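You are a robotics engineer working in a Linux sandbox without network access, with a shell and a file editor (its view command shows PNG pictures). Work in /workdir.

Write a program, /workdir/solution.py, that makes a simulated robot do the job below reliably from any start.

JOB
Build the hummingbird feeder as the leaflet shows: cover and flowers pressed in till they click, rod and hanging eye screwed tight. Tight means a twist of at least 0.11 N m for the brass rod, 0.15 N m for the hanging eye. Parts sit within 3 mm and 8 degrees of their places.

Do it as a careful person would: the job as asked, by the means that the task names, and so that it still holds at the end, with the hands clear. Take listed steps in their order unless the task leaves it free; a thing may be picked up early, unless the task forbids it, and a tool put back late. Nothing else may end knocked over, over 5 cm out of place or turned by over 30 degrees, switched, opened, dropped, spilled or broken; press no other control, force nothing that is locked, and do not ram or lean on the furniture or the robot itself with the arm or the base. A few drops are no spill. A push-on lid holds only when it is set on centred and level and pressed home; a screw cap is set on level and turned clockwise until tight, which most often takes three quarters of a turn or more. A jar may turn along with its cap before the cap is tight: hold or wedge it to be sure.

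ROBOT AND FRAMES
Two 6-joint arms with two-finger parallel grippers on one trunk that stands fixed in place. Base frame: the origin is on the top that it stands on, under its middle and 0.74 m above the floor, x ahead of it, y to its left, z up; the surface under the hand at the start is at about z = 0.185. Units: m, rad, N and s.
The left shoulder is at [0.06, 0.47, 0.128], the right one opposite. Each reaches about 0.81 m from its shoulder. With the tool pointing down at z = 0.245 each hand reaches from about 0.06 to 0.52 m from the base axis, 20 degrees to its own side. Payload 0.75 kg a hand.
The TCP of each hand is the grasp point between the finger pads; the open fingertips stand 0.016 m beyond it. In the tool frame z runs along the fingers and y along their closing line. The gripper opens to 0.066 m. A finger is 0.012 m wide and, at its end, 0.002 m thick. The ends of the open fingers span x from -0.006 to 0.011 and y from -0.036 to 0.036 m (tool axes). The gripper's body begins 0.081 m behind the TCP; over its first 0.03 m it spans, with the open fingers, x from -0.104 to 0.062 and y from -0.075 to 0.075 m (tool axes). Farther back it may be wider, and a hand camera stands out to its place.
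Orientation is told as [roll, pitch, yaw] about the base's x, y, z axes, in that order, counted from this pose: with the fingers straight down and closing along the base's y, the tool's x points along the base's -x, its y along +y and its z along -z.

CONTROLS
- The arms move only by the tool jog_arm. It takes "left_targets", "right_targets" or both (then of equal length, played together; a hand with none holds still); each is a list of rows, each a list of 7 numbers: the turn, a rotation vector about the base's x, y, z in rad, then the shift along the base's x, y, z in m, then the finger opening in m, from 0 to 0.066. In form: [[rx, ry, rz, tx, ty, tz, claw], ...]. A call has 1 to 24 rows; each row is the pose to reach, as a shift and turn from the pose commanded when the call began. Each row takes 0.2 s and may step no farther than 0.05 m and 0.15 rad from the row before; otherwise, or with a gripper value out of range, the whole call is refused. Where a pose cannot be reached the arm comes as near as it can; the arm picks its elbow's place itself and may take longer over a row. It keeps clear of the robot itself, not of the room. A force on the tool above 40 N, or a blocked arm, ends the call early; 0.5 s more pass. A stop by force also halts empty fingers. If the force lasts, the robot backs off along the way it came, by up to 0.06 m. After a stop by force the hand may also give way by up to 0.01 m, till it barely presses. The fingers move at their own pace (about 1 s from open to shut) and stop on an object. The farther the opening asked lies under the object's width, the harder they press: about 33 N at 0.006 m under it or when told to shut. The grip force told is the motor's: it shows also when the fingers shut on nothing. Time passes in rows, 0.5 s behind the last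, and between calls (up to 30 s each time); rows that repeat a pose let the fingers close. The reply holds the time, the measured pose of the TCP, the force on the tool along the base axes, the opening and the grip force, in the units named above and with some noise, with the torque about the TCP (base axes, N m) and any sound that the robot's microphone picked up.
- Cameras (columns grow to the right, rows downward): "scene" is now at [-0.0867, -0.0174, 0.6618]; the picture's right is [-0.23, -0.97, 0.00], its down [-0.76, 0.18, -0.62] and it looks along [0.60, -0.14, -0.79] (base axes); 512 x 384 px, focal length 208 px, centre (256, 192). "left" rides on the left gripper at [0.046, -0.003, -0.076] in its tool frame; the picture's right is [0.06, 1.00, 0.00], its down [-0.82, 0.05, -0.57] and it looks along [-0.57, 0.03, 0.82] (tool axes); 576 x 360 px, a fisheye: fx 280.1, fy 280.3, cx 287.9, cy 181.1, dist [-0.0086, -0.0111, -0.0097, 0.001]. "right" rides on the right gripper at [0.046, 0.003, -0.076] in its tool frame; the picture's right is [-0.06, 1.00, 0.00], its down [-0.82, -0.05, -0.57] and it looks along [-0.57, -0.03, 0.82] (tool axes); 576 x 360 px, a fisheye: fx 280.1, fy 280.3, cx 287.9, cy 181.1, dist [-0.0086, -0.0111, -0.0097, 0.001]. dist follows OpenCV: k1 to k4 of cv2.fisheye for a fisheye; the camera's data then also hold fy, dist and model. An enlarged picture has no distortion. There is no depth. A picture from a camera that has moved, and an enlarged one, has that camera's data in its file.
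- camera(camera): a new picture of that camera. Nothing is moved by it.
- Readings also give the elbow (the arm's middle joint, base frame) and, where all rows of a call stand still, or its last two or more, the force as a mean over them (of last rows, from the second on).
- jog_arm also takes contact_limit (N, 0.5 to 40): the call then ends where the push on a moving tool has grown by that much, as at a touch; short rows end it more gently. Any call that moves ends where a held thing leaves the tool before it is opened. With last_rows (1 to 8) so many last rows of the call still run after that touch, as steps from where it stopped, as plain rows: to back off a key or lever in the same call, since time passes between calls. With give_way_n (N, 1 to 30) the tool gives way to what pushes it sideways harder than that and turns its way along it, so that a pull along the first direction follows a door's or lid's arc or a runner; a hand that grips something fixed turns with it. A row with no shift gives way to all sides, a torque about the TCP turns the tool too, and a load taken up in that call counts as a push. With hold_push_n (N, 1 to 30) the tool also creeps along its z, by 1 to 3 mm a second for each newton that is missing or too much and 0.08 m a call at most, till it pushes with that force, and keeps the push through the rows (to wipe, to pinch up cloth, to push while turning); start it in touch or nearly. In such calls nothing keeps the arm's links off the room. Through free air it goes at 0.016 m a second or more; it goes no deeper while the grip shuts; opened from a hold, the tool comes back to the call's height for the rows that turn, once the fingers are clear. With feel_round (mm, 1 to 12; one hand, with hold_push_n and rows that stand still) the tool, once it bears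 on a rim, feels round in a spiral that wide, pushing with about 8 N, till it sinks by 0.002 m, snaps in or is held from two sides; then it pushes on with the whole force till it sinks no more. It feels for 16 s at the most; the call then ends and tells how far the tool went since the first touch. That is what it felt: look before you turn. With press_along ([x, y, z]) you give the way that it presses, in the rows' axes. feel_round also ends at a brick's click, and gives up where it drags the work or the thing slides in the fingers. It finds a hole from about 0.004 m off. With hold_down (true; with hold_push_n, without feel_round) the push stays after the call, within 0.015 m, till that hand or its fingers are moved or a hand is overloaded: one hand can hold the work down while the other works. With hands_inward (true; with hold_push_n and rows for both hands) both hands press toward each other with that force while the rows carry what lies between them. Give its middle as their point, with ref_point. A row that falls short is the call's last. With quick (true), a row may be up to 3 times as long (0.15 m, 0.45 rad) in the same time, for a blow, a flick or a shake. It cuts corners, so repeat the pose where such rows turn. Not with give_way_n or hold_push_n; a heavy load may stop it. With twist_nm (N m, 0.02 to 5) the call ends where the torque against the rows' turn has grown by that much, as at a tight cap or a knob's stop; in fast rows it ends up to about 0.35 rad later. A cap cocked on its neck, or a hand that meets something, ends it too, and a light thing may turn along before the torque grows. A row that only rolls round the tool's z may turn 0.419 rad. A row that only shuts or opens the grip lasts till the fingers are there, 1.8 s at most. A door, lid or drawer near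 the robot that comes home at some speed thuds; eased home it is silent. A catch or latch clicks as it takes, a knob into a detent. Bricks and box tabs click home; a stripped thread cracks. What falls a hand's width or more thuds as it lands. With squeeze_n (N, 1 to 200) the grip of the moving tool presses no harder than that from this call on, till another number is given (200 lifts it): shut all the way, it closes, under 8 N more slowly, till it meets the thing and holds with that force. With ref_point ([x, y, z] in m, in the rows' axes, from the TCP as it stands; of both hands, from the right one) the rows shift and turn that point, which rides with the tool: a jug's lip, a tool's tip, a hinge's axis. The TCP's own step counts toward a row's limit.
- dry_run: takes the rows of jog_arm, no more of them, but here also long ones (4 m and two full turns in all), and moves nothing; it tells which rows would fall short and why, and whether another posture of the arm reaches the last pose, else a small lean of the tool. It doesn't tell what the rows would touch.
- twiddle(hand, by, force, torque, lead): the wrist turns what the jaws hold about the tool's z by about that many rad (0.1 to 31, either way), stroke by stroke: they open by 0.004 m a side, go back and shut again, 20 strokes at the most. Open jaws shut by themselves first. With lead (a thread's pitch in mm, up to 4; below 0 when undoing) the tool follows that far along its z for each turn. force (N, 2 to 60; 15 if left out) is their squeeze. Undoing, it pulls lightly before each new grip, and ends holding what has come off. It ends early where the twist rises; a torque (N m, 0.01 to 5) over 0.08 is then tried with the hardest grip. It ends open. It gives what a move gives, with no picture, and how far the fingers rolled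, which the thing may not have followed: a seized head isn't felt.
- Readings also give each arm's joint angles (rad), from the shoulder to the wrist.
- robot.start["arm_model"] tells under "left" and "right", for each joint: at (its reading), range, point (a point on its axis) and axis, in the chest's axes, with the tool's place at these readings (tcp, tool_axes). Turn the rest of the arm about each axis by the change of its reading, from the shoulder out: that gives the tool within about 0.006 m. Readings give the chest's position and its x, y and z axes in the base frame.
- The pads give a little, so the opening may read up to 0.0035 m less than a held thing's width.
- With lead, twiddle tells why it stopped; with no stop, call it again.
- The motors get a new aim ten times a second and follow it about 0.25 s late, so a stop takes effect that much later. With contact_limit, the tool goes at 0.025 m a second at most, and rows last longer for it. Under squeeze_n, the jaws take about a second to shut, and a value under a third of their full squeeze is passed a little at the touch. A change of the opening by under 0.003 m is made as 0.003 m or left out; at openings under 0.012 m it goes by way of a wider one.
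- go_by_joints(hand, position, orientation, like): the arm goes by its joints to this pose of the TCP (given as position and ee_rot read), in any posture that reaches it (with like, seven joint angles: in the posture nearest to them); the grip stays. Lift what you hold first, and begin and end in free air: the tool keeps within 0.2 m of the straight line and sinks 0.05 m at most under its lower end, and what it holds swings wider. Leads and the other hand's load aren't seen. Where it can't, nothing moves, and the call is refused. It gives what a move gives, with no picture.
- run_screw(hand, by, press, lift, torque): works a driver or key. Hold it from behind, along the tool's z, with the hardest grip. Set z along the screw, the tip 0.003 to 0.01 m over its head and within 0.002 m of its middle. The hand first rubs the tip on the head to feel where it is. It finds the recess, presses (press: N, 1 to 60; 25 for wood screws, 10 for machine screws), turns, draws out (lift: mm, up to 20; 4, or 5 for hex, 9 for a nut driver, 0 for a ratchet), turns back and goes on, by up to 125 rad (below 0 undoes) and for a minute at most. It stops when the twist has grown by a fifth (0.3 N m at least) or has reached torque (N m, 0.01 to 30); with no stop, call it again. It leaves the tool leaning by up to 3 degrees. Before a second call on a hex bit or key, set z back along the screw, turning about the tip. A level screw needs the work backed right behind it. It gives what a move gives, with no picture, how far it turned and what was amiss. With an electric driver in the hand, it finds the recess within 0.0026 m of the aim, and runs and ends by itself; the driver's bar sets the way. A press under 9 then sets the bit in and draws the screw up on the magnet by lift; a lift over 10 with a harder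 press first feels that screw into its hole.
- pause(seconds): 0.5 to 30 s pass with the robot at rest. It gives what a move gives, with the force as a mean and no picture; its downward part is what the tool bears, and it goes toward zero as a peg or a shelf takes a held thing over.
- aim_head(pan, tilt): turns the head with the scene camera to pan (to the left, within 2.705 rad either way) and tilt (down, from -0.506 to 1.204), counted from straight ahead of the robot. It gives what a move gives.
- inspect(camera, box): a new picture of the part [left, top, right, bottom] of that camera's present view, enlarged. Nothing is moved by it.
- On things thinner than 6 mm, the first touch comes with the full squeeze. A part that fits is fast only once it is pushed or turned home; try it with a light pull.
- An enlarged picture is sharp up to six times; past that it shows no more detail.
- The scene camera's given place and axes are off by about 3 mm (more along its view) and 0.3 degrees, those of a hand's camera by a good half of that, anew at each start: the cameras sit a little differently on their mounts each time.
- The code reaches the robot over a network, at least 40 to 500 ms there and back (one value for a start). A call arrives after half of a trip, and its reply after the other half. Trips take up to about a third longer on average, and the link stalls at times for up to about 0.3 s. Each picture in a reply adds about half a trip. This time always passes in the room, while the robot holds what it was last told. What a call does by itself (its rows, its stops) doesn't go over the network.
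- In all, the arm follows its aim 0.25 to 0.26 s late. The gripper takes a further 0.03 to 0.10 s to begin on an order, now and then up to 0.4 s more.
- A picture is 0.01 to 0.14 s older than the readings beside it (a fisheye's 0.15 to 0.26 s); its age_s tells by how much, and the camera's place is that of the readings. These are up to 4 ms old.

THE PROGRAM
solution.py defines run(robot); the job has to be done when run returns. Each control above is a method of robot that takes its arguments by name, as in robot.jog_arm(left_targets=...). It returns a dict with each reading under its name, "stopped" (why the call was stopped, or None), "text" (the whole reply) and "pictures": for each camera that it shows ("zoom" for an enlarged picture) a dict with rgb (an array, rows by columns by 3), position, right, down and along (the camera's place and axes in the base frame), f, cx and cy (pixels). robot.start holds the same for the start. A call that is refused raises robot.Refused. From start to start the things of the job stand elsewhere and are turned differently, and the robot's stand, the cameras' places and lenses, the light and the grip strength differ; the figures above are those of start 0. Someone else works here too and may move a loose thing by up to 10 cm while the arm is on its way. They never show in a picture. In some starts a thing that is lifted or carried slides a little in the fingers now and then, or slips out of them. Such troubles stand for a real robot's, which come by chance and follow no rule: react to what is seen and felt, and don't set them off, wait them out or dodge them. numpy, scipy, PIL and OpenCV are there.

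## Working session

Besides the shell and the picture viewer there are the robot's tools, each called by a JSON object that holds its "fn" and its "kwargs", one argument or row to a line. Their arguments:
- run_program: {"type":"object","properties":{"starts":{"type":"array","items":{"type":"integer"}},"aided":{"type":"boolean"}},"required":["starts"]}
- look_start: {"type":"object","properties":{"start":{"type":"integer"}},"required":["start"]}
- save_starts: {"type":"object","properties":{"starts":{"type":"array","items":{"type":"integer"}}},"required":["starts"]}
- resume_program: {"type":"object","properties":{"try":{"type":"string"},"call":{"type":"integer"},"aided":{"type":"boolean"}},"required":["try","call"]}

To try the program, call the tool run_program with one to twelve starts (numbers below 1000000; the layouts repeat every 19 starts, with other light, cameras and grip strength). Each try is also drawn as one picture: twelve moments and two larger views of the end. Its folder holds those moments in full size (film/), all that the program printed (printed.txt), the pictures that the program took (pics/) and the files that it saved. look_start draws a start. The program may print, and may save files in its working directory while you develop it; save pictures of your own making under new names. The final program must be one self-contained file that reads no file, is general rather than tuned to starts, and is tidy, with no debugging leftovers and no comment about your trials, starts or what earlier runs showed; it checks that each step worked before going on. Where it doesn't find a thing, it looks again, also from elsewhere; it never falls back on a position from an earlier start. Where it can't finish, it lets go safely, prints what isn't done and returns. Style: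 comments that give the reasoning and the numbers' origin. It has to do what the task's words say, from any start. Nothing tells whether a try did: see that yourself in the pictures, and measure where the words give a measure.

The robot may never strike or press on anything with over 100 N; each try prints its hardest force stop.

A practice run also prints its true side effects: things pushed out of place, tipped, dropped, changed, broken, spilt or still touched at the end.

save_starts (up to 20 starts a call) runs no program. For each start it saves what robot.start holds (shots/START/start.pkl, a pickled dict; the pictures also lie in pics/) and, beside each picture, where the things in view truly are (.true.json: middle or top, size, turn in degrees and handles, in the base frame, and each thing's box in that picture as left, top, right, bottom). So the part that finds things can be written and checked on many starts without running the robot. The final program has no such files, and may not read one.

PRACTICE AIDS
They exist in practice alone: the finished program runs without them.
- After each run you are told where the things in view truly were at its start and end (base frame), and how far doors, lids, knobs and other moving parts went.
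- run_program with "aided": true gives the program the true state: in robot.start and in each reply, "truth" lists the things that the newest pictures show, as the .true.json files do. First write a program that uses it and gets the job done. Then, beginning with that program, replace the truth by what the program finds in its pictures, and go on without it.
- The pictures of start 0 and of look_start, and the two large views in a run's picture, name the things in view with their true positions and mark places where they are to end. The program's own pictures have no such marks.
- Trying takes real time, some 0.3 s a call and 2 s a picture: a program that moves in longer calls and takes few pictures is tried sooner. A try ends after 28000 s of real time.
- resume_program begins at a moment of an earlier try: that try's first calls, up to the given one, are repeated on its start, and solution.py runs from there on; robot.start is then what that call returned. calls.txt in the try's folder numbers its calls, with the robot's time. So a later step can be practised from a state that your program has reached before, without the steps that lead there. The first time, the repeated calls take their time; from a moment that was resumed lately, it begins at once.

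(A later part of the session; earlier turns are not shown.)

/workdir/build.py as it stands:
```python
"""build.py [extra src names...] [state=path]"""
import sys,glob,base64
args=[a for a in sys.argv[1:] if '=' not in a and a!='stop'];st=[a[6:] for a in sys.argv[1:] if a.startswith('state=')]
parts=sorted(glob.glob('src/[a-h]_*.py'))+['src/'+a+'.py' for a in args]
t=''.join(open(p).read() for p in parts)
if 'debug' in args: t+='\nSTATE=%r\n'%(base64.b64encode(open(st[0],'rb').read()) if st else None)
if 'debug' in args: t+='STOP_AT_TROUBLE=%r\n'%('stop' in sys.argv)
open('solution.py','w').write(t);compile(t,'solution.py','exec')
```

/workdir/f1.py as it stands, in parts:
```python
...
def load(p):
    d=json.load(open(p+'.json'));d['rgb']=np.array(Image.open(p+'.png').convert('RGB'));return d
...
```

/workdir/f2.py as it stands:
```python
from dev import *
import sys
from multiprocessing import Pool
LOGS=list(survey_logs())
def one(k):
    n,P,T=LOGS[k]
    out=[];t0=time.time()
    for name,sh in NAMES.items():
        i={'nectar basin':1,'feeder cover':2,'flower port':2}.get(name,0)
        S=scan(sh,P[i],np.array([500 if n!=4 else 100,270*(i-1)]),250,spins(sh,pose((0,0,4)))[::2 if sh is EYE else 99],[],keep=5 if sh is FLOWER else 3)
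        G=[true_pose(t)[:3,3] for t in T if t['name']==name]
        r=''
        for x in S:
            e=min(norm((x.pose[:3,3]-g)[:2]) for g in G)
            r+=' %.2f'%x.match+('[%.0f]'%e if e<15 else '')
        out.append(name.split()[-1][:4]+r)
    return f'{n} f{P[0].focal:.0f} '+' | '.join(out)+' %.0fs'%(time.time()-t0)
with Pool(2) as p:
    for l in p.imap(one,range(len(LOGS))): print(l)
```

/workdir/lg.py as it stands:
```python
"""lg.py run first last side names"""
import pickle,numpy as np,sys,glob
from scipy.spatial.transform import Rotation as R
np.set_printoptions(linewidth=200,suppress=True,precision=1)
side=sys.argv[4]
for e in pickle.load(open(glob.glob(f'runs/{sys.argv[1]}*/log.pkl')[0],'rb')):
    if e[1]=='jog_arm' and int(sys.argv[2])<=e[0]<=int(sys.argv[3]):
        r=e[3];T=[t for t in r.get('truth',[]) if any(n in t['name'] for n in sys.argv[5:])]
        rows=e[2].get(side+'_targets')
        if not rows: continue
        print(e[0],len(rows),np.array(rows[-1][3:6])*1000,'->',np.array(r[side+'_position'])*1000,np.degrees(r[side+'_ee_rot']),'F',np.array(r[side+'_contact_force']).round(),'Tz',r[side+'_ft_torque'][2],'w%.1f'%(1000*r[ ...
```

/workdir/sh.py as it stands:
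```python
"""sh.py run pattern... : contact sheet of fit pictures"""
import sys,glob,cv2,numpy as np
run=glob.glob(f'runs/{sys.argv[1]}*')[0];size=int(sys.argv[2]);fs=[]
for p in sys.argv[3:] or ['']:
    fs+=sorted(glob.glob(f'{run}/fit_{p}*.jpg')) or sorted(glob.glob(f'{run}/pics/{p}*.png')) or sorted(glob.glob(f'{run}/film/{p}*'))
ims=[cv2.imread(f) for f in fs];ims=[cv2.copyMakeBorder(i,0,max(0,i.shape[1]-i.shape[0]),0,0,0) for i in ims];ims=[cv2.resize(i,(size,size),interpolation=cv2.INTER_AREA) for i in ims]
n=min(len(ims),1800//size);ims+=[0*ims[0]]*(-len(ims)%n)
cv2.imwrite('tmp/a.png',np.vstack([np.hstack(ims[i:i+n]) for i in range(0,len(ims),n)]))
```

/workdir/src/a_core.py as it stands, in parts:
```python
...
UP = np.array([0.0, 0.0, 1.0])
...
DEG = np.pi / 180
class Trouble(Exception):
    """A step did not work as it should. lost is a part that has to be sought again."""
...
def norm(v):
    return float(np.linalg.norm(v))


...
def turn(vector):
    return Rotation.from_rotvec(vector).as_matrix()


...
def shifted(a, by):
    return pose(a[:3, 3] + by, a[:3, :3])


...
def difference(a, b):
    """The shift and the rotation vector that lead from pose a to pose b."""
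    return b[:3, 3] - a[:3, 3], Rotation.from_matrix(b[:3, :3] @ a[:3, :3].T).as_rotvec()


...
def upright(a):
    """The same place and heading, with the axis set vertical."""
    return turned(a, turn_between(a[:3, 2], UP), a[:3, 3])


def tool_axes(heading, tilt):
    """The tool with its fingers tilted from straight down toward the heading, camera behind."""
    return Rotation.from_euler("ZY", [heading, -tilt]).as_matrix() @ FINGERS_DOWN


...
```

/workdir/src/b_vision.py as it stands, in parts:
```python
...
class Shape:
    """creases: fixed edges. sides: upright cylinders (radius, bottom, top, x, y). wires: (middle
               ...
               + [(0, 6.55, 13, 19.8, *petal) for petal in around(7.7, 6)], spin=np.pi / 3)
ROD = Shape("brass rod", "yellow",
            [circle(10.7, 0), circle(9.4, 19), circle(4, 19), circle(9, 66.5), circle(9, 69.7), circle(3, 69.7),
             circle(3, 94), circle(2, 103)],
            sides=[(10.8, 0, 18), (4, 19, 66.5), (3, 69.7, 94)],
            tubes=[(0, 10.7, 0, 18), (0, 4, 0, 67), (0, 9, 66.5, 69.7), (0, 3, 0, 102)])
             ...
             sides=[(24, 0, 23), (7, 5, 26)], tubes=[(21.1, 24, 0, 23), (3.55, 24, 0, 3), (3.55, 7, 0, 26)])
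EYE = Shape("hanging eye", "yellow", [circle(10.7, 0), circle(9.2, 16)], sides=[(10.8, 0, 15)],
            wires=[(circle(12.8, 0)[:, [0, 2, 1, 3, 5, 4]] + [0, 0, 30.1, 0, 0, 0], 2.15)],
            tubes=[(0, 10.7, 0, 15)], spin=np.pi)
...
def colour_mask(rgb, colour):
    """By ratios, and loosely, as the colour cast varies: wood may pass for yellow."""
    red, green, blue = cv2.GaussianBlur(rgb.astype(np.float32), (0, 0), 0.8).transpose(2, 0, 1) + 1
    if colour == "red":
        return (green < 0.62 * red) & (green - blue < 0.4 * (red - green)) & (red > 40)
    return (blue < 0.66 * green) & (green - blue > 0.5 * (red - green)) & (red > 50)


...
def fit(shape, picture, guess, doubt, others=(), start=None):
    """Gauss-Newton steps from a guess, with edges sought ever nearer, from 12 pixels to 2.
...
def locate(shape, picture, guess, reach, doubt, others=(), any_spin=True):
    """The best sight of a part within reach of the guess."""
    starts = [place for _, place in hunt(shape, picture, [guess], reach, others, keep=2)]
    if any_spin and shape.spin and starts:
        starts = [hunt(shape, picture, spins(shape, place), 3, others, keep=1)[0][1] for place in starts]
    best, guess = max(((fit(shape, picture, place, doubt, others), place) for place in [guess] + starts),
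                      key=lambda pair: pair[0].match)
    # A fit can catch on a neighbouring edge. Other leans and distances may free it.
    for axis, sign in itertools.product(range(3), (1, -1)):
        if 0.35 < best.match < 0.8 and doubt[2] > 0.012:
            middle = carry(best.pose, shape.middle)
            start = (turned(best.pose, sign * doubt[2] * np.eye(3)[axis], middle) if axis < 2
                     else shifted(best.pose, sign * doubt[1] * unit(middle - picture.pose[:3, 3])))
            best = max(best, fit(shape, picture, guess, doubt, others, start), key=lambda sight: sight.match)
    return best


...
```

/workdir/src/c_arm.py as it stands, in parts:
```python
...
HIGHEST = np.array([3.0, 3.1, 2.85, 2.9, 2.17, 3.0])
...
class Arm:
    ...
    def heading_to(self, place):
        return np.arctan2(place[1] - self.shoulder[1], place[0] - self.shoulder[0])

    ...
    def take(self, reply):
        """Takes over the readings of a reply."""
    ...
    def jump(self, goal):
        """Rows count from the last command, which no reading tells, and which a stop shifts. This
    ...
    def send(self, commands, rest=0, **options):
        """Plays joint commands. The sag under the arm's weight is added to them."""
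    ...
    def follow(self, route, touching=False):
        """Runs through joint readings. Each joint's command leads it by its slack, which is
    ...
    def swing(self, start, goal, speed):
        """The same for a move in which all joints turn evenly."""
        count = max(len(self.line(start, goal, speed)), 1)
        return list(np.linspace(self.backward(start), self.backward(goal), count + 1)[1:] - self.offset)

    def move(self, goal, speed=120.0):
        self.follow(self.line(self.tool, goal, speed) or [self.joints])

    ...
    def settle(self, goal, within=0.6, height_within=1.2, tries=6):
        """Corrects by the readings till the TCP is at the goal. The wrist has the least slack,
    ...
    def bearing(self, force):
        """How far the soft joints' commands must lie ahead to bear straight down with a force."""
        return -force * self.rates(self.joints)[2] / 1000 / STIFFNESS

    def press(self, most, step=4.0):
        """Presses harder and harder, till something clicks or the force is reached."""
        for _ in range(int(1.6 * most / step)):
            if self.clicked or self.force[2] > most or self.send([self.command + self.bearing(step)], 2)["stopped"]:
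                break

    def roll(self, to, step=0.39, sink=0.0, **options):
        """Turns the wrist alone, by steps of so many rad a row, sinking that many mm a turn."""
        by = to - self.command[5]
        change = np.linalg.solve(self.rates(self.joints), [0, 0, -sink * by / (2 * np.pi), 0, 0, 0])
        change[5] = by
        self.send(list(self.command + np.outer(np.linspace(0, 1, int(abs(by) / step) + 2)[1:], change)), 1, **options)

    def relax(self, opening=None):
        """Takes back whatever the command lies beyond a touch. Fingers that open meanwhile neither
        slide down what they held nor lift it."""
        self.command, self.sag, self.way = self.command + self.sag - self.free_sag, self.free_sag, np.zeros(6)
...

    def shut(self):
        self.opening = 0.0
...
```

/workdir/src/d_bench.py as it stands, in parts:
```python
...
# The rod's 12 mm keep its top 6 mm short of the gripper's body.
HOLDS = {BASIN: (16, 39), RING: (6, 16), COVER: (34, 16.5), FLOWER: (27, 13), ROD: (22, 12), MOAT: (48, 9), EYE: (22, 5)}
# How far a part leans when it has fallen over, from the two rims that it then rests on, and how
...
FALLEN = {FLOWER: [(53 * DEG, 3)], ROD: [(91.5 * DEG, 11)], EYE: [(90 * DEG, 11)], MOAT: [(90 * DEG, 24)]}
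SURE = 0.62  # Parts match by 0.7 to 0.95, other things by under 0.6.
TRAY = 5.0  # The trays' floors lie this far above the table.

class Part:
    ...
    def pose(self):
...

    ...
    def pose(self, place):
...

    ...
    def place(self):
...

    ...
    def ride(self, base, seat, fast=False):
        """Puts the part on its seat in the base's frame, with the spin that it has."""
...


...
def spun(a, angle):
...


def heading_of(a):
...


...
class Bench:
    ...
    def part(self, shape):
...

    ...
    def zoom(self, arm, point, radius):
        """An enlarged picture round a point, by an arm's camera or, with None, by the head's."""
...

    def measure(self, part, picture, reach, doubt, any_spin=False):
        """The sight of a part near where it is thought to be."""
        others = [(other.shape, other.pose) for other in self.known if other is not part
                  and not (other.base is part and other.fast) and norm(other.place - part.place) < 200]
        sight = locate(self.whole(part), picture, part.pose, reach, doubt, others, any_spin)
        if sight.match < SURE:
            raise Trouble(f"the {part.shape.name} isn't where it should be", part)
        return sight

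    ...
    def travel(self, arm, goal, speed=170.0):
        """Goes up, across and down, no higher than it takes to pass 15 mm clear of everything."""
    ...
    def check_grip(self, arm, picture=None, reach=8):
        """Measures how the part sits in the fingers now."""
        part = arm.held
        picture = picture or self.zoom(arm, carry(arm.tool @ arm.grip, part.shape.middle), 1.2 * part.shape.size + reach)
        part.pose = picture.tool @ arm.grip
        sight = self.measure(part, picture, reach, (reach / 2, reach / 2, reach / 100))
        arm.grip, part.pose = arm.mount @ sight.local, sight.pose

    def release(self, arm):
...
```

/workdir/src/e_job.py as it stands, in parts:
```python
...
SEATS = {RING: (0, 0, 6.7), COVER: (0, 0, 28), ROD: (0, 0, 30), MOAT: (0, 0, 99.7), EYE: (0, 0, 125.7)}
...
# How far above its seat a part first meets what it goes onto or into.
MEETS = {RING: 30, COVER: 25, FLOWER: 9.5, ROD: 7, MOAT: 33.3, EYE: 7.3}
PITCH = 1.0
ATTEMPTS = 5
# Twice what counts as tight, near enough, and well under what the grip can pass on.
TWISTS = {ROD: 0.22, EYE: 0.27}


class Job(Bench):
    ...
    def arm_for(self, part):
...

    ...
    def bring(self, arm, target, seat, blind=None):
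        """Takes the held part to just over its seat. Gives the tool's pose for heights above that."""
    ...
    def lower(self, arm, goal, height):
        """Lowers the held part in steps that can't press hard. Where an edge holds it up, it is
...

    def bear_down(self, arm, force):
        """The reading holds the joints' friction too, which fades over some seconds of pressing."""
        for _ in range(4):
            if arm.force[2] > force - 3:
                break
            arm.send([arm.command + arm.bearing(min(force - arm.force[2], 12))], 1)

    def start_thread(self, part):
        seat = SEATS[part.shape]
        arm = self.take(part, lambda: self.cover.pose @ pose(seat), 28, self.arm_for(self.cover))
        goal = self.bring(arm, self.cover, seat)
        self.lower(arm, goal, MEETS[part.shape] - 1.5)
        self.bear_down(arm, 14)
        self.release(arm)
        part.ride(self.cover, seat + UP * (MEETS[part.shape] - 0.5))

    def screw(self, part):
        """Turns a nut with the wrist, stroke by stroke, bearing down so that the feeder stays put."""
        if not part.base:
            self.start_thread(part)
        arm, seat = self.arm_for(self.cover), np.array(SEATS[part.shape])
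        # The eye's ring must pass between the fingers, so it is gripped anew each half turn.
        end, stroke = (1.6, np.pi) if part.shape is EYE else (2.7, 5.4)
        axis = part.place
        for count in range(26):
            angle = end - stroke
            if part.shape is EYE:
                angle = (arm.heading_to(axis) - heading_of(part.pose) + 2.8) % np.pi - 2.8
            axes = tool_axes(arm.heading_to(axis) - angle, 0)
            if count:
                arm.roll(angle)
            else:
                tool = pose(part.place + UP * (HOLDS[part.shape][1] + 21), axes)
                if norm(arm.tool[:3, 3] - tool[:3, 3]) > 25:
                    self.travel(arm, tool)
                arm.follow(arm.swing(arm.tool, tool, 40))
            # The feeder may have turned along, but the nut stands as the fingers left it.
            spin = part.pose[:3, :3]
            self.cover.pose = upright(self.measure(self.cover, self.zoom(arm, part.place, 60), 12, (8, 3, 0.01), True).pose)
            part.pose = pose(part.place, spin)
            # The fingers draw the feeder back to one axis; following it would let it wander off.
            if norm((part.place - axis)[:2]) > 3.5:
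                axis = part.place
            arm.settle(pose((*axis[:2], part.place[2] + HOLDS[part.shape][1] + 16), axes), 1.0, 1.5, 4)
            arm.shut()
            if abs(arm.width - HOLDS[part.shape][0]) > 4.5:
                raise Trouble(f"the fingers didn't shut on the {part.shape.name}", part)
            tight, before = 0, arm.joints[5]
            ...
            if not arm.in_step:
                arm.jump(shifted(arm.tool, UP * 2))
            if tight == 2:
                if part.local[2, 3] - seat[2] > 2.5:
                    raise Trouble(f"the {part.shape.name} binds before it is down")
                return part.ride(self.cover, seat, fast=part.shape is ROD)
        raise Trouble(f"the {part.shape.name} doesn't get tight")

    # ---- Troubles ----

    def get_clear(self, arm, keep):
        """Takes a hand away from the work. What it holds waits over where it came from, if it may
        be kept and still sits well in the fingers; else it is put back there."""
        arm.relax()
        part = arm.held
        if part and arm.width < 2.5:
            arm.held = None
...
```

```bash
cd /workdir; cut -c1-170 runs/032_start19/printed.txt | head -18; python3 sh.py 032 450 384 386 397 400
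```

```text
## 10 screw the rod tight call 247 t 337.5
 [249] measure cover by right m0.72 s0.74 at [ 418.3 -328.5   32.9] moved [ 0.3 -1.5  0.3] [-0.1 -0.2 -0. ]
   261 roll r tilt1 [ 418.6 -327.2   96.8] [1.4 0.5] F [-1.  0. 15.] Tz 0.03 roll 2.706 w 20.4 | 421 -326 68 y150.0 t0 | 590 -396 5 y91.0 t0 | 421 -326 33 y50.0 t0
 [265] measure cover by right m0.72 s0.79 at [ 417.7 -329.2   33.1] moved [-0.5 -0.8  0.2] [-0.  -0.1  0.1]
   273 roll r tilt1 [ 419.1 -326.7   95.8] [-0.5 -0.6] F [ 3.  0. 23.] Tz 0.12 roll 2.693 w 20.6 | 421 -325 68 y-151.0 t0 | 590 -396 5 y91.0 t0 | 421 -325 33 y50.0 t0
 [277] measure cover by right m0.70 s0.76 at [ 418.5 -328.4   32.9] moved [ 0.8  0.8 -0.2] [ 0.  -0.1  0.1]
   285 roll r tilt1 [ 416.3 -329.5   95.3] [ 1.1 -0.4] F [-2. -3.  7.] Tz 0.06 roll 2.704 w 20.8 | 419 -328 66 y-99.0 t0 | 589 -396 5 y91.0 t0 | 419 -328 33 y49.0 t0
 [289] measure cover by right m0.70 s0.82 at [ 416.5 -330.8   32.8] moved [-2.  -2.4 -0.1] [-0.  -0.1 -0.6]
   298 roll r tilt1 [ 416.1 -332.2   92.1] [-0.9 -0.6] F [-6. -3. 15.] Tz 0.17 roll 2.687 w 21.1 | 419 -330 66 y-49.0 t0 | 589 -396 5 y91.0 t0 | 419 -330 33 y49.0 t0
 [302] measure cover by right m0.70 s0.80 at [ 416.6 -333.5   33.1] moved [ 0.  -2.6  0.4] [-0.  -0.1  0.1]
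   312 roll r tilt1 [ 414.1 -332.1   93.3] [ 0.4 -0.3] F [ 6.  1. 19.] Tz 0.12 roll 2.695 w 20.4 | 417 -330 66 y1.0 t0 | 589 -397 5 y91.0 t0 | 417 -330 33 y49.0 t0
 [316] measure cover by right m0.71 s0.74 at [ 414.5 -333.3   33.1] moved [-2.1  0.1 -0. ] [-0.1 -0.2 -0.2]
   325 roll r tilt1 [ 415.8 -330.7   90.5] [-1.  -0.1] F [ 2.  1. 17.] Tz 0.09 roll 2.692 w 20.8 | 418 -330 64 y60.0 t0 | 589 -397 5 y91.0 t0 | 418 -330 33 y49.0 t0
 [329] measure cover by right m0.68 s0.76 at [ 414.6 -332.8   32.8] moved [ 0.1  0.5 -0.3] [-0.  -0.1 -0.1]
   338 roll r tilt2 [ 415.7 -330.9   91.8] [1.6 0.2] F [ 4.  2. 12.] Tz 0.12 roll 2.689 w 20.6 | 417 -331 64 y113.0 t0 | 589 -397 5 y91.0 t0 | 417 -331 33 y48.0 t0
 [342] measure cover by right m0.67 s0.77 at [ 413.7 -334.    32.8] moved [-0.9 -1.2 -0. ] [-0.  -0.1 -0.7]
   [348] jog_arm stopped in row 10 (right hand): the torque grew by the amount asked; the command 
   348 roll r tilt1 [ 413.4 -333.    88.9] [-0.9  0.2] F [1. 1. 1.] Tz -0.11 roll -1.887 w 20.8 | 416 -332 64 y85.0 t0 | 589 -397 5 y91.0 t0 | 416 -332 33 y48.0 t0
```

View /workdir/tmp/a.png

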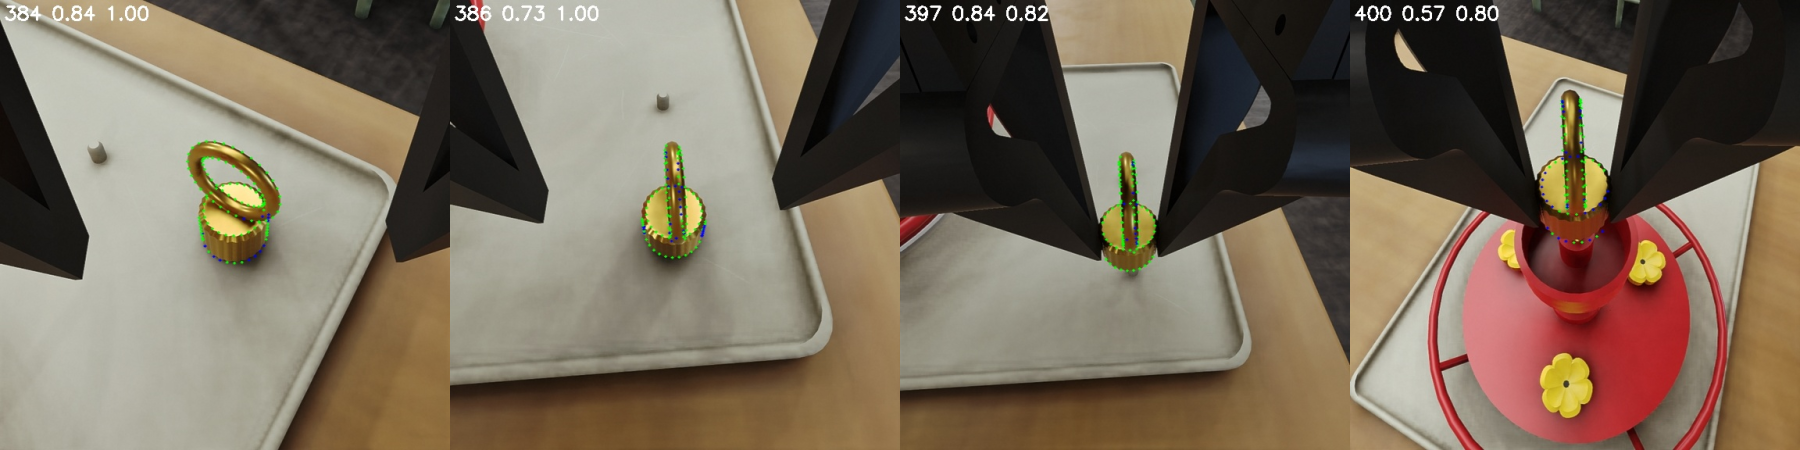

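```bash
cd /workdir; python3 - <<'E'
p='src/b_vision.py';t=open(p).read()
t=t.replace('''    if colour == "red":
        return (green < 0.62 * red) & (green - blue < 0.4 * (red - green)) & (red > 40)
    return (blue < 0.66 * green) & (green - blue > 0.5 * (red - green)) & (red > 50)
''','''    is_red = (green < 0.62 * red) & (green - blue < 0.4 * (red - green)) & (red > 40)
    is_yellow = (blue < 0.66 * green) & (green - blue > 0.5 * (red - green)) & (red > 50)
    # Brass mirrors the red parts beside it.
    return {"red": is_red, "yellow": is_yellow, "brass": is_yellow | (blue < 0.55 * red) & (red > 30)}[colour]
''')
t=t.replace('Shape("brass rod", "yellow"','Shape("brass rod", "brass"').replace('Shape("hanging eye", "yellow"','Shape("hanging eye", "brass"')
t=t.replace('''    # A fit can catch on a neighbouring edge.''','''    # A fit can catch on a neighbouring edge.''')
open(p,'w').write(t)
p='src/d_bench.py';t=open(p).read()
t=t.replace('''        if sight.match < SURE:
            raise Trouble(f"the {part''','''        if steady:
            # Where few edges show, a free fit wanders. Only a clearly better one proves a move.
            unmoved = fit(sight.shape, picture, part.pose, (0.003, 0.003, 1e-4), others)
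            sight = unmoved if unmoved.match > sight.match - 0.06 else sight
        if sight.match < LIKELY:
            raise Trouble(f"the {part''')
t=t.replace("def measure(self, part, picture, reach, doubt, any_spin=False):","def measure(self, part, picture, reach, doubt, any_spin=False, steady=False):")
t=t.replace("(reach / 2, reach / 2, reach / 100))","(reach / 2, reach / 2, reach / 100), steady=True)")
t=t.replace("SURE = 0.62  # Parts match by 0.7 to 0.95, other things by under 0.6.\n","# Parts match by 0.65 to 0.95. The best of a whole table's other things gets to 0.58; by chance at\n# one given place, to 0.35.\nSURE, LIKELY = 0.62, 0.5\n")
open(p,'w').write(t)
E
python3 build.py debug full stop state=runs/032_start19/state_11.bin; OMP_NUM_THREADS=1 python3 f2.py | sed 's/.*| rod/rod/'
```

```text
rod 0.69[12] 0.28 0.25 | eye 0.82[11] 0.52 0.33 6s
rod 0.76[3] 0.30 0.19 | eye 0.83[4] 0.55 0.54 6s
rod 0.79[7] 0.32 0.20 | eye 0.80[6] 0.55 0.54 6s
rod 0.68[7] 0.45 0.31 | eye 0.85[7] 0.55 0.41 6s
rod 0.73[3] 0.25 0.13 | eye 0.61[4] 0.53 0.29 6s
rod 0.69[9] 0.29 0.19 | eye 0.84[9] 0.51 0.49 6s
rod 0.72[7] 0.33 0.20 | eye 0.82[7] 0.55 0.51 6s
rod 0.77[9] 0.35 0.33 | eye 0.74[9] 0.56 0.54 6s
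rod 0.77[3] 0.16 0.15 | eye 0.82[4] 0.51 0.50 6s
rod 0.75[8] 0.30 0.20 | eye 0.81[4] 0.55 0.45 6s
rod 0.70[3] 0.22 0.22 | eye 0.78[5] 0.55 0.51 6s
rod 0.76 0.40 0.38 | eye 0.84 0.57 0.57 6s
rod 0.72[7] 0.21 0.19 | eye 0.78[6] 0.55 0.41 6s
rod 0.79[2] 0.35 0.24 | eye 0.81[3] 0.54 0.51 6s
```

{"fn": "resume_program", "kwargs": {
  "try": "032_start19",
  "call": 382,
  "aided": true
}}

```text
start 19: the program ran to its end; ended at 812 s after 137 calls; force stops 0; side effects: none; picture: runs/033_start19/film.png
truly, at the start (base frame, m): nectar basin middle [0.46, -0.089, 0.033], turned -67.0 degrees; perch ring middle [0.421, -0.327, 0.02], turned 91.0 degrees; ant moat cup middle [0.585, -0.264, 0.018], turned 91.0 degrees; feeder cover middle [0.431, 0.142, 0.02], turned 90.0 degrees; flower port middle [0.591, 0.084, 0.019], turned 90.0 degrees; flower port middle [0.591, 0.144, 0.019], turned 90.0 degrees; flower port middle [0.624, 0.245, 0.017], turned -80.0 degrees; brass rod middle [0.589, -0.336, 0.057], turned 91.0 degrees; hanging eye middle [0.59, -0.396, 0.029], turned 91.0 degrees; feeder leaflet middle [0.18, -0.06, 0.133], turned 90.0 degrees; flower tray middle [0.471, 0.143, 0.009], turned 90.0 degrees; perch tray middle [0.471, -0.326, 0.007], turned 91.0 degrees
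truly, at the end (base frame, m): nectar basin middle [0.415, -0.325, 0.038], turned -116.0 degrees; perch ring middle [0.415, -0.326, 0.026], turned 87.0 degrees; ant moat cup middle [0.416, -0.325, 0.146], turned 91.0 degrees; feeder cover middle [0.415, -0.325, 0.048], turned 41.0 degrees; flower port middle [0.447, -0.361, 0.049], turned 21.0 degrees; flower port middle [0.431, -0.28, 0.049], turned 41.0 degrees; flower port middle [0.368, -0.334, 0.049], turned -119.0 degrees; brass rod middle [0.415, -0.325, 0.115], turned 78.0 degrees; hanging eye middle [0.415, -0.325, 0.183], turned -12.0 degrees; perch tray middle [0.47, -0.327, 0.007], turned 91.0 degrees; feeder leaflet middle [0.18, -0.06, 0.133], turned 90.0 degrees; flower tray middle [0.471, 0.143, 0.009], turned 90.0 degrees
. ] [0.2 0.3] F [10.  5. 21.] Tz 0.11 roll 1.587 w 21.1 | 415 -333 64 y84.0 t0 | 415 -333 161 y-71.0 t0 | 415 -333 33 y48.0 t0
 [442] measure cover by right m0.85 s0.83 at [ 412.4 -335.8   33.3] moved [-0.3 -0.3 -0. ] [-0.1 -0.1 -0.3]
   451 roll r tilt1 [ 412.8 -335.3  183.2] [ 0.7 -0.6] F [ 3.  1. 13.] Tz 0.09 roll 1.600 w 21.1 | 415 -333 64 y84.0 t0 | 415 -333 161 y110.0 t0 | 415 -333 33 y48.0 t0
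 [455] measure cover by right m0.83 s0.84 at [ 412.  -336.3   33.6] moved [-0.4 -0.5  0.3] [-0.2 -0.1 -0.1]
   462 roll r tilt1 [ 415.3 -334.4  183.4] [-0.5 -0.4] F [-5. -1. 20.] Tz 0.12 roll 1.594 w 21.1 | 417 -333 64 y84.0 t0 | 417 -333 160 y-67.0 t0 | 417 -333 33 y48.0 t0
 [466] measure cover by right m0.82 s0.84 at [ 413.7 -336.    33.2] moved [ 1.7  0.3 -0.4] [-0.2  0.1  0. ]
   472 roll r tilt0 [ 414.2 -335.4  183.8] [ 0.2 -0.4] F [ 8.  4. 15.] Tz 0.1 roll 1.586 w 21.1 | 416 -334 64 y84.0 t0 | 416 -334 160 y113.0 t0 | 416 -333 33 y48.0 t0
 [476] measure cover by right m0.82 s0.83 at [ 412.9 -336.4   33.3] moved [-0.8 -0.4  0.1] [-0.2  0.  -0.2]
   485 roll r tilt1 [ 413.1 -335.4  183.2] [ 0.7 -0.5] F [-2. -2. 10.] Tz 0.06 roll 1.592 w 21.0 | 415 -333 64 y84.0 t0 | 415 -333 159 y-66.0 t0 | 415 -333 33 y48.0 t0
 [489] measure cover by right m0.84 s0.84 at [ 412.1 -336.5   33.5] moved [-0.8 -0.1  0.1] [-0.2  0.   0.4]
   496 roll r tilt1 [ 413.  -336.   180.1] [0.7 0.1] F [ 2.  1. 14.] Tz 0.07 roll 1.591 w 20.8 | 415 -334 64 y84.0 t0 | 415 -334 159 y115.0 t0 | 415 -334 33 y48.0 t0
 [500] measure cover by right m0.84 s0.82 at [ 412.  -336.7   33.3] moved [-0.1 -0.2 -0.1] [-0.2  0.1 -0.3]
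   [507] jog_arm stopped in row 23 (right hand): the torque grew by the amount asked; the command 
   507 roll r tilt1 [ 415.4 -335.4  177. ] [-1.3 -0.3] F [-1.  0.  0.] Tz -0.14 roll 0.595 w 20.7 | 416 -334 64 y84.0 t0 | 416 -334 159 y5.0 t0 | 416 -334 33 y48.0 t0
   [511] jog_arm stopped in row 9 (right hand): the torque grew by the amount asked; the commande 
   511 roll r tilt2 [ 413.4 -334.2  173.1] [-1.8 -1.2] F [-1.  1.  1.] Tz -0.08 roll 1.306 w 20.7 | 416 -334 64 y84.0 t0 | 416 -334 159 y-2.0 t0 | 416 -334 33 y48.0 t0
   [516] jog_arm stopped in row 3 (right hand): the torque grew by the amount asked; the commande 
   516 roll r tilt2 [ 413.1 -333.2  172.6] [-1.9 -1.3] F [-2. -0.  0.] Tz -0.11 roll 1.359 w 20.6 | 416 -334 64 y84.0 t0 | 416 -334 159 y-6.0 t0 | 416 -334 33 y48.0 t0
Trying to screw the eye tight: the hanging eye binds before it is down.
stop at trouble
```

```bash
cd /workdir; cut -c1-170 runs/033_start19/printed.txt | head -18; python3 lg.py 033 500 520 right eye cover; python3 - <<'E'
import pickle
for e in pickle.load(open('/workdir/runs/033_start19/log.pkl','rb')):
    if e[1]=='jog_arm' and e[0] in (507,511,516): print(e[3]['text'])
E
python3 sh.py 033 576 500
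```

```text
## 12 set the eye on call 382 t 593.9
 [384] measure hanging eye by right m0.81 s1.00 at [ 585.5 -397.3    4.6] moved [2.7 0.7 1.6] [0.  0.3 1. ]
 [386] measure hanging eye by right m0.74 s1.00 at [ 586.5 -397.7    4. ] moved [ 1.  -0.4 -0.6] [ 0.5 -0.1 -0.1]
   393 grasp r tilt0 [ 586.8 -396.6   25.2] [-0.2 -0.1] F [-16.  -3.   2.] Tz -0.01 roll -1.462 w 21.1 | 589 -397 5 y91.0 t0
 [395] measure hanging eye by right m0.85 s0.82 at [ 584.  -396.7   32.3] moved [0.3 0.3 0.3] [1.2 0.2 0. ]
 [398] measure hanging eye by right m0.62 s0.82 at [ 412.5 -333.5  184.2] moved [-0.1  0.  -0. ] [ 0.7  0.8 -1.9]
 [398] measure cover by right m0.86 s0.82 at [ 414.  -334.3   33. ] moved [ 0.3 -0.3 -0.2] [-0.3  0.3  0. ]
   402 bring r tilt2 [ 414.2 -334.7  190.3] [-1.7 -0.5] F [-15.  -5.  -6.] Tz 0.04 roll 0.026 w 21.1 | 416 -333 168 y18.0 t2 | 416 -332 6 y-109.0 t0
   403 lower r tilt2 [ 416.2 -333.2  187.3] [-1.5 -0.3] F [ 4.  1. 11.] Tz 0.0 roll 0.027 w 21.1 | 418 -332 166 y18.0 t1 | 416 -332 6 y-109.0 t0
== 12 at call 405
## 13 screw the eye tight call 405 t 624.0
 [407] measure cover by right m0.87 s0.79 at [ 414.2 -334.2   33.6] moved [0.2 0.  0.6] [-0.  -0.2  0.1]
   412 roll r tilt1 [ 413.1 -333.9  186. ] [0.7 0.1] F [7. 4. 9.] Tz 0.09 roll 1.593 w 21.1 | 415 -333 64 y85.0 t0 | 415 -333 163 y-71.0 t0 | 416 -333 33 y48.0 t0
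 [416] measure cover by right m0.82 s0.83 at [ 413.6 -335.3   33.5] moved [-0.7 -1.1 -0.1] [-0.1 -0.3  0.1]
   425 roll r tilt1 [ 414.2 -335.2  183.8] [-1.2 -0.6] F [-3. -2. 18.] Tz 0.02 roll 1.595 w 21.1 | 415 -333 64 y84.0 t0 | 415 -332 162 y109.0 t0 | 415 -333 33 y48.0 t0
 [429] measure cover by right m0.86 s0.84 at [ 412.6 -335.5   33.4] moved [-0.9 -0.2 -0.1] [-0.1 -0.2  0.1]
   438 roll r tilt0 [ 412.9 -334.7  185. ] [0.2 0.3] F [10.  5. 21.] Tz 0.11 roll 1.587 w 21.1 | 415 -333 64 y84.0 t0 | 415 -333 161 y-71.0 t0 | 415 -333 33 y48.0 t0
 [442] measure cover by right m0.85 s0.83 at [ 412.4 -335.8   33.3] moved [-0.3 -0.3 -0. ] [-0.1 -0.1 -0.3]
501 2 [  3.    4.1 -11.2] -> [ 412.9 -329.7  184.5] [ -1.3  -3.6 107.7] F [-9. -4. -2.] Tz -0.01 w45.9 | 415 -334 48 y48.0 t0 | 415 -334 183 y115.0 t0 
502 2 [ 2.3 -2.9 -1.1] -> [ 414.6 -330.5  182.3] [ -1.   -3.7 107.7] F [-14.  -4.  -6.] Tz -0.03 w45.9 | 415 -334 48 y48.0 t0 | 415 -334 183 y115.0 t0 
503 3 [0. 0. 0.] -> [ 415.2 -330.4  181.9] [ -0.8  -3.9 107.6] F [-12.  -4.  -0.] Tz -0.04 w20.8 | 415 -334 49 y48.0 t1 | 417 -333 184 y115.0 t1 
504 2 [-0.9 -0.8 -8.3] -> [ 414.5 -331.   180.9] [ -0.2  -4.  107.5] F [-14.  -4.   4.] Tz -0.05 w20.8 | 415 -334 48 y48.0 t0 | 416 -334 183 y115.0 t0 
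505 2 [-1.  -0.9 -8.2] -> [ 414.4 -331.1  180.6] [ -0.1  -4.  107.5] F [-11.  -3.  13.] Tz -0.06 w20.8 | 415 -334 48 y48.0 t0 | 416 -334 183 y115.0 t0 
506 2 [-0.5 -0.4 -3.3] -> [ 414.5 -331.1  180.4] [ -0.1  -4.  107.5] F [-15.  -3.  15.] Tz -0.07 w20.8 | 415 -334 48 y48.0 t0 | 416 -334 183 y115.0 t0 
507 24 [-0.  -0.  -0.4] -> [ 415.8 -331.7  177.3] [  3.1   2.4 -15.4] F [-1.  0.  0.] Tz -0.14 w20.7 | 416 -334 48 y48.0 t0 | 416 -334 183 y5.0 t0 STOP
508 2 [-1.  -0.9 -8.2] -> [ 415.7 -331.7  177.1] [  3.1   2.4 -15.2] F [ 6.  2. 13.] Tz -0.07 w20.6 | 416 -334 48 y48.0 t0 | 416 -334 183 y5.0 t0 
509 2 [-0.5 -0.4 -3.4] -> [ 415.7 -331.7  177. ] [  3.1   2.3 -15. ] F [ 2.  1. 12.] Tz -0.03 w20.6 | 416 -334 48 y48.0 t0 | 416 -334 183 y5.0 t0 
510 2 [-0.7 -0.5 -4.3] -> [ 415.6 -331.7  176.8] [  3.2   2.1 -14.9] F [10.  2. 22.] Tz 0.07 w20.6 | 416 -334 48 y48.0 t0 | 416 -334 183 y5.0 t0 
511 14 [-0.  -0.  -0.2] -> [ 413.7 -330.5  173.3] [ -0.1   3.4 -55.5] F [-1.  1.  1.] Tz -0.08 w20.7 | 416 -334 48 y48.0 t0 | 416 -334 183 y-2.0 t0 STOP
512 2 [-1.1 -0.8 -8.1] -> [ 413.6 -330.4  173.2] [ -0.1   3.4 -55.2] F [1. 0. 9.] Tz -0.06 w20.7 | 416 -334 48 y48.0 t0 | 416 -334 183 y-2.0 t0 
513 2 [-1.  -0.7 -6.3] -> [ 413.6 -330.4  173. ] [ -0.1   3.4 -55.1] F [ 0.  0. 15.] Tz -0.04 w20.7 | 416 -334 48 y48.0 t0 | 416 -334 183 y-2.0 t0 
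514 2 [-0.3 -0.2 -2. ] -> [ 413.5 -330.5  172.9] [ -0.1   3.3 -55. ] F [-2.  0. 15.] Tz 0.05 w20.7 | 416 -334 48 y48.0 t0 | 416 -334 183 y-2.0 t0 
515 2 [-0.4 -0.3 -2.2] -> [ 413.4 -330.5  172.8] [ -0.1   3.3 -55. ] F [ 5.  3. 22.] Tz 0.08 w20.7 | 416 -334 48 y48.0 t0 | 416 -334 183 y-2.0 t0 
516 6 [-0.  -0.  -0.1] -> [ 413.4 -329.5  172.8] [ -0.4   3.4 -58.4] F [-2. -0.  0.] Tz -0.11 w20.6 | 416 -334 48 y48.0 t0 | 416 -334 183 y-6.0 t0 STOP
517 6 [ 1.8 -0.2  9.3] -> [ 413.5 -331.   173.5] [ -0.2   3.6 -58. ] F [ 2.  0. -3.] Tz 0.06 w45.3 | 415 -325 48 y41.0 t0 | 415 -325 183 y-12.0 t0 
518 3 [-0.6 -1.  15.5] -> [ 414.6 -331.3  185.9] [  0.7   3.3 -57.7] F [ -0.   0. -10.] Tz -0.06 w45.4 | 415 -325 48 y41.0 t0 | 415 -325 183 y-12.0 t0 
t: 797.3
left_position: [0.3175, 0.4481, 0.2727]
left_ee_rot: [-0.049, -0.221, -0.058]
left_contact_force: [0.6, 0.5, 0.2]
left_ft_torque: [0.02, 0.02, 0.03]
left_gripper_width: 0.0433
left_grasp_force: 0.0
left_joint angles: [0.044, -0.468, 0.0, 1.888, 0.052, 1.499, -0.017]
left_elbow: [-0.022, 0.4739, 0.423]
right_position: [0.4158, -0.3317, 0.1773]
right_ee_rot: [0.054, 0.042, -0.269]
right_contact_force: [-1.3, 0.3, 0.3]
right_ft_torque: [0.04, -0.23, -0.14]
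right_gripper_width: 0.0207
right_grasp_force: 32.3
right_joint angles: [0.335, 0.087, 0.0, 1.635, 0.07, 1.424, 0.593]
right_elbow: [0.1409, -0.442, 0.4218]
right joints allow a turn about the tool's z of: [2.443, -3.491]
chest position: [-0.0001, 0.0, 0.128]
chest axes: [[1.0, 0.0, 0.0], [0.0, 1.0, 0.0], [0.0, 0.0, 1.0]]
head pan, tilt: [0.0, 0.845]
stopped in row 23 (right hand): the torque grew by the amount asked; the commanded pose is now the measured one
t: 803.5
left_position: [0.3175, 0.4481, 0.2727]
left_ee_rot: [-0.049, -0.221, -0.058]
left_contact_force: [0.4, -0.3, 0.5]
left_ft_torque: [0.01, -0.01, -0.01]
left_gripper_width: 0.0433
left_grasp_force: 0.1
left_joint angles: [0.044, -0.468, 0.0, 1.888, 0.052, 1.499, -0.017]
left_elbow: [-0.022, 0.4739, 0.423]
right_position: [0.4137, -0.3305, 0.1733]
right_ee_rot: [-0.002, 0.059, -0.969]
right_contact_force: [-0.9, 1.0, 0.7]
right_ft_torque: [-0.08, -0.24, -0.08]
right_gripper_width: 0.0207
right_grasp_force: 32.5
right_joint angles: [0.346, 0.094, 0.0, 1.639, 0.059, 1.426, 1.304]
right_elbow: [0.1418, -0.44, 0.4209]
right joints allow a turn about the tool's z of: [1.745, -4.363]
chest position: [-0.0001, 0.0, 0.128]
chest axes: [[1.0, 0.0, 0.0001], [0.0, 1.0, -0.0001], [-0.0001, 0.0001, 1.0]]
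head pan, tilt: [0.0, 0.845]
stopped in row 9 (right hand): the torque grew by the amount asked; the commanded pose is now the measured one
t: 808.4
left_position: [0.3175, 0.4481, 0.2727]
left_ee_rot: [-0.049, -0.221, -0.058]
left_contact_force: [0.0, -0.2, 0.5]
left_ft_torque: [-0.01, 0.02, -0.03]
left_gripper_width: 0.0433
left_grasp_force: 0.2
left_joint angles: [0.044, -0.468, 0.0, 1.888, 0.052, 1.499, -0.017]
left_elbow: [-0.022, 0.4739, 0.423]
right_position: [0.4134, -0.3295, 0.1728]
right_ee_rot: [-0.007, 0.059, -1.019]
right_contact_force: [-1.8, -0.3, 0.4]
right_ft_torque: [-0.01, -0.42, -0.11]
right_gripper_width: 0.0206
right_grasp_force: 32.1
right_joint angles: [0.349, 0.094, 0.0, 1.641, 0.058, 1.426, 1.358]
right_elbow: [0.1418, -0.44, 0.4209]
right joints allow a turn about the tool's z of: [1.571, -4.363]
chest position: [-0.0001, 0.0, 0.128]
chest axes: [[1.0, 0.0, 0.0001], [0.0, 1.0, -0.0001], [-0.0001, 0.0001, 1.0]]
head pan, tilt: [0.0, 0.845]
stopped in row 3 (right hand): the torque grew by the amount asked; the commanded pose is now the measured one
```

View /workdir/tmp/a.png

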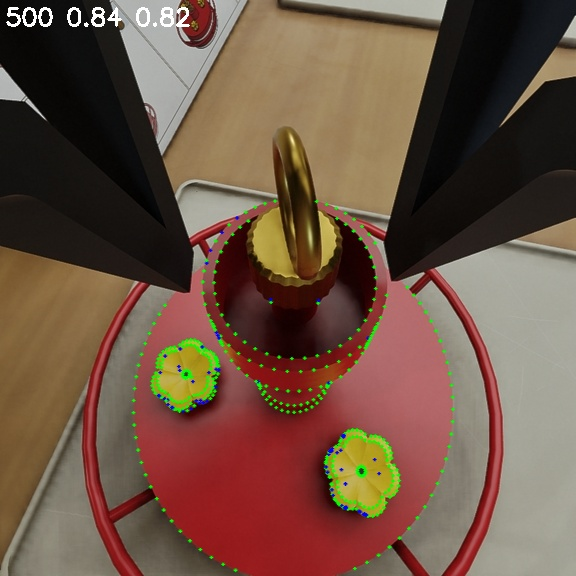

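```bash
cd /workdir; python3 - <<'E'
p='src/e_job.py';t=open(p).read()
t=t.replace("MOAT: 33.3, EYE: 7.3}","MOAT: 33.3, EYE: 7.8}")
t=t.replace('''# Twice what counts as tight, near enough, and well under what the grip can pass on.
TWISTS = {ROD: 0.22, EYE: 0.27}
''','''# How far above its seat a nut rests on the start of its thread.
THREADS = {ROD: 6.2, EYE: 3.9}
# What counts as tight and 0.05 N m more. The grip slips at about 0.3 N m.
TWISTS = {ROD: 0.16, EYE: 0.20}
''')
a=t.index('    def bear_down(');b=t.index('    # ---- Troubles')
t=t[:a]+'''    def start_thread(self, part):
        seat = SEATS[part.shape]
        arm = self.take(part, lambda: self.cover.pose @ pose(seat), 28, self.arm_for(self.cover))
        self.lower(arm, self.bring(arm, self.cover, seat), THREADS[part.shape] - 1.5)
        arm.bear(12)
        self.release(arm)
        part.ride(self.cover, seat + UP * THREADS[part.shape])

    def turn_nut(self, arm, part, end, force):
        """One stroke. Tells whether the nut is tight: the twist rose, and at once rose again."""
        before, stops = arm.joints[5], 0
        while stops < 2 and arm.joints[5] < end + 0.4 * stops - 0.15 < HIGHEST[5]:
            arm.bear(force)
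            start = arm.joints[5]
            arm.roll(end + 0.4 * stops, 0.1, PITCH, twist_nm=TWISTS[part.shape])
            stops = (stops if arm.joints[5] - start < 0.6 else 0) + 1 if arm.reply["stopped"] else 0
        by = arm.joints[5] - before
        part.local = shifted(spun(part.local, -by), -UP * PITCH * by / (2 * np.pi))
        part.local[2, 3] = max(part.local[2, 3], SEATS[part.shape][2])
        return stops == 2

    def screw(self, part):
        """Turns a nut with the wrist, stroke by stroke, bearing down so that the feeder stays put."""
        if not part.base:
            self.start_thread(part)
        arm, seat = self.arm_for(self.cover), SEATS[part.shape]
        width, height = HOLDS[part.shape][0], HOLDS[part.shape][1] + 16
        # The eye's ring must pass between the fingers, so it is gripped anew each half turn.
        end, stroke = (1.6, np.pi) if part.shape is EYE else (2.55, 5.3)
        axis, force = part.place, 15
        for count in range(20):
            angle = end - stroke
            if part.shape is EYE:
                angle = (arm.heading_to(axis) - heading_of(part.pose) + 2.8) % np.pi - 2.8
            axes, arm.opening = tool_axes(arm.heading_to(axis) - angle, 0), 46
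            if count:
                arm.roll(angle)
            else:
                tool = pose(part.place + UP * (height + 5), axes)
                if norm(arm.tool[:3, 3] - tool[:3, 3]) > 25:
                    self.travel(arm, tool)
                arm.follow(arm.swing(arm.tool, tool, 40))
            # The feeder may have turned along, but the nut stands as the fingers left it.
            spin, before = part.pose[:3, :3], self.cover.pose
            self.cover.pose = upright(self.measure(self.cover, self.zoom(arm, part.place, 60), 12, (8, 3, 0.01), True).pose)
            part.pose = pose(part.place, spin)
            if norm(difference(before, self.cover.pose)[1]) > 10 * DEG:
                force = min(force + 4, 27)
            # The fingers draw the feeder back to one axis; following it would let it wander off.
            if norm((part.place - axis)[:2]) > 3.5:
                axis = part.place
            arm.settle(pose((*axis[:2], part.place[2] + height), axes), 1.0, 1.5, 4)
            arm.shut()
            if abs(arm.width - width) > 4.5:
                loose = part.local[2, 3] > seat[2] + THREADS[part.shape] - 0.4
                raise Trouble(f"the fingers didn't shut on the {part.shape.name}", part if loose else self.cover)
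            tight = self.turn_nut(arm, part, end, force)
            # The hand has slid down a little: onto the rod's top, or into the moat cup.
            arm.relax(32)
            arm.move(shifted(arm.tool, UP * max(3, part.place[2] + height + 4 - arm.tool[2, 3])), 30)
            if not arm.in_step:
                arm.jump(shifted(arm.tool, UP * 2))
            if tight and part.local[2, 3] > seat[2] + 1.5:
                raise Trouble(f"the {part.shape.name} binds before it is down")
            if tight:
                return part.ride(self.cover, seat, fast=part.shape is ROD)
        raise Trouble(f"the {part.shape.name} doesn't get tight")

'''+t[b:]
open(p,'w').write(t)
p='src/c_arm.py';t=open(p).read()
t=t.replace('''    def press(self,''','''    def bear(self, force):
        """The reading holds the joints' friction too, which fades over some seconds of pressing."""
        for _ in range(5):
            if self.force[2] > force - 3:
                break
            self.send([self.command + self.bearing(min(force - self.force[2], 9))], 1)

    def press(self,''')
open(p,'w').write(t)
p='src/d_bench.py';t=open(p).read()
t=t.replace("EYE: (22, 5)}","EYE: (22, 7)}")
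open(p,'w').write(t)
E
python3 build.py debug full
```

```text
(no output)
```

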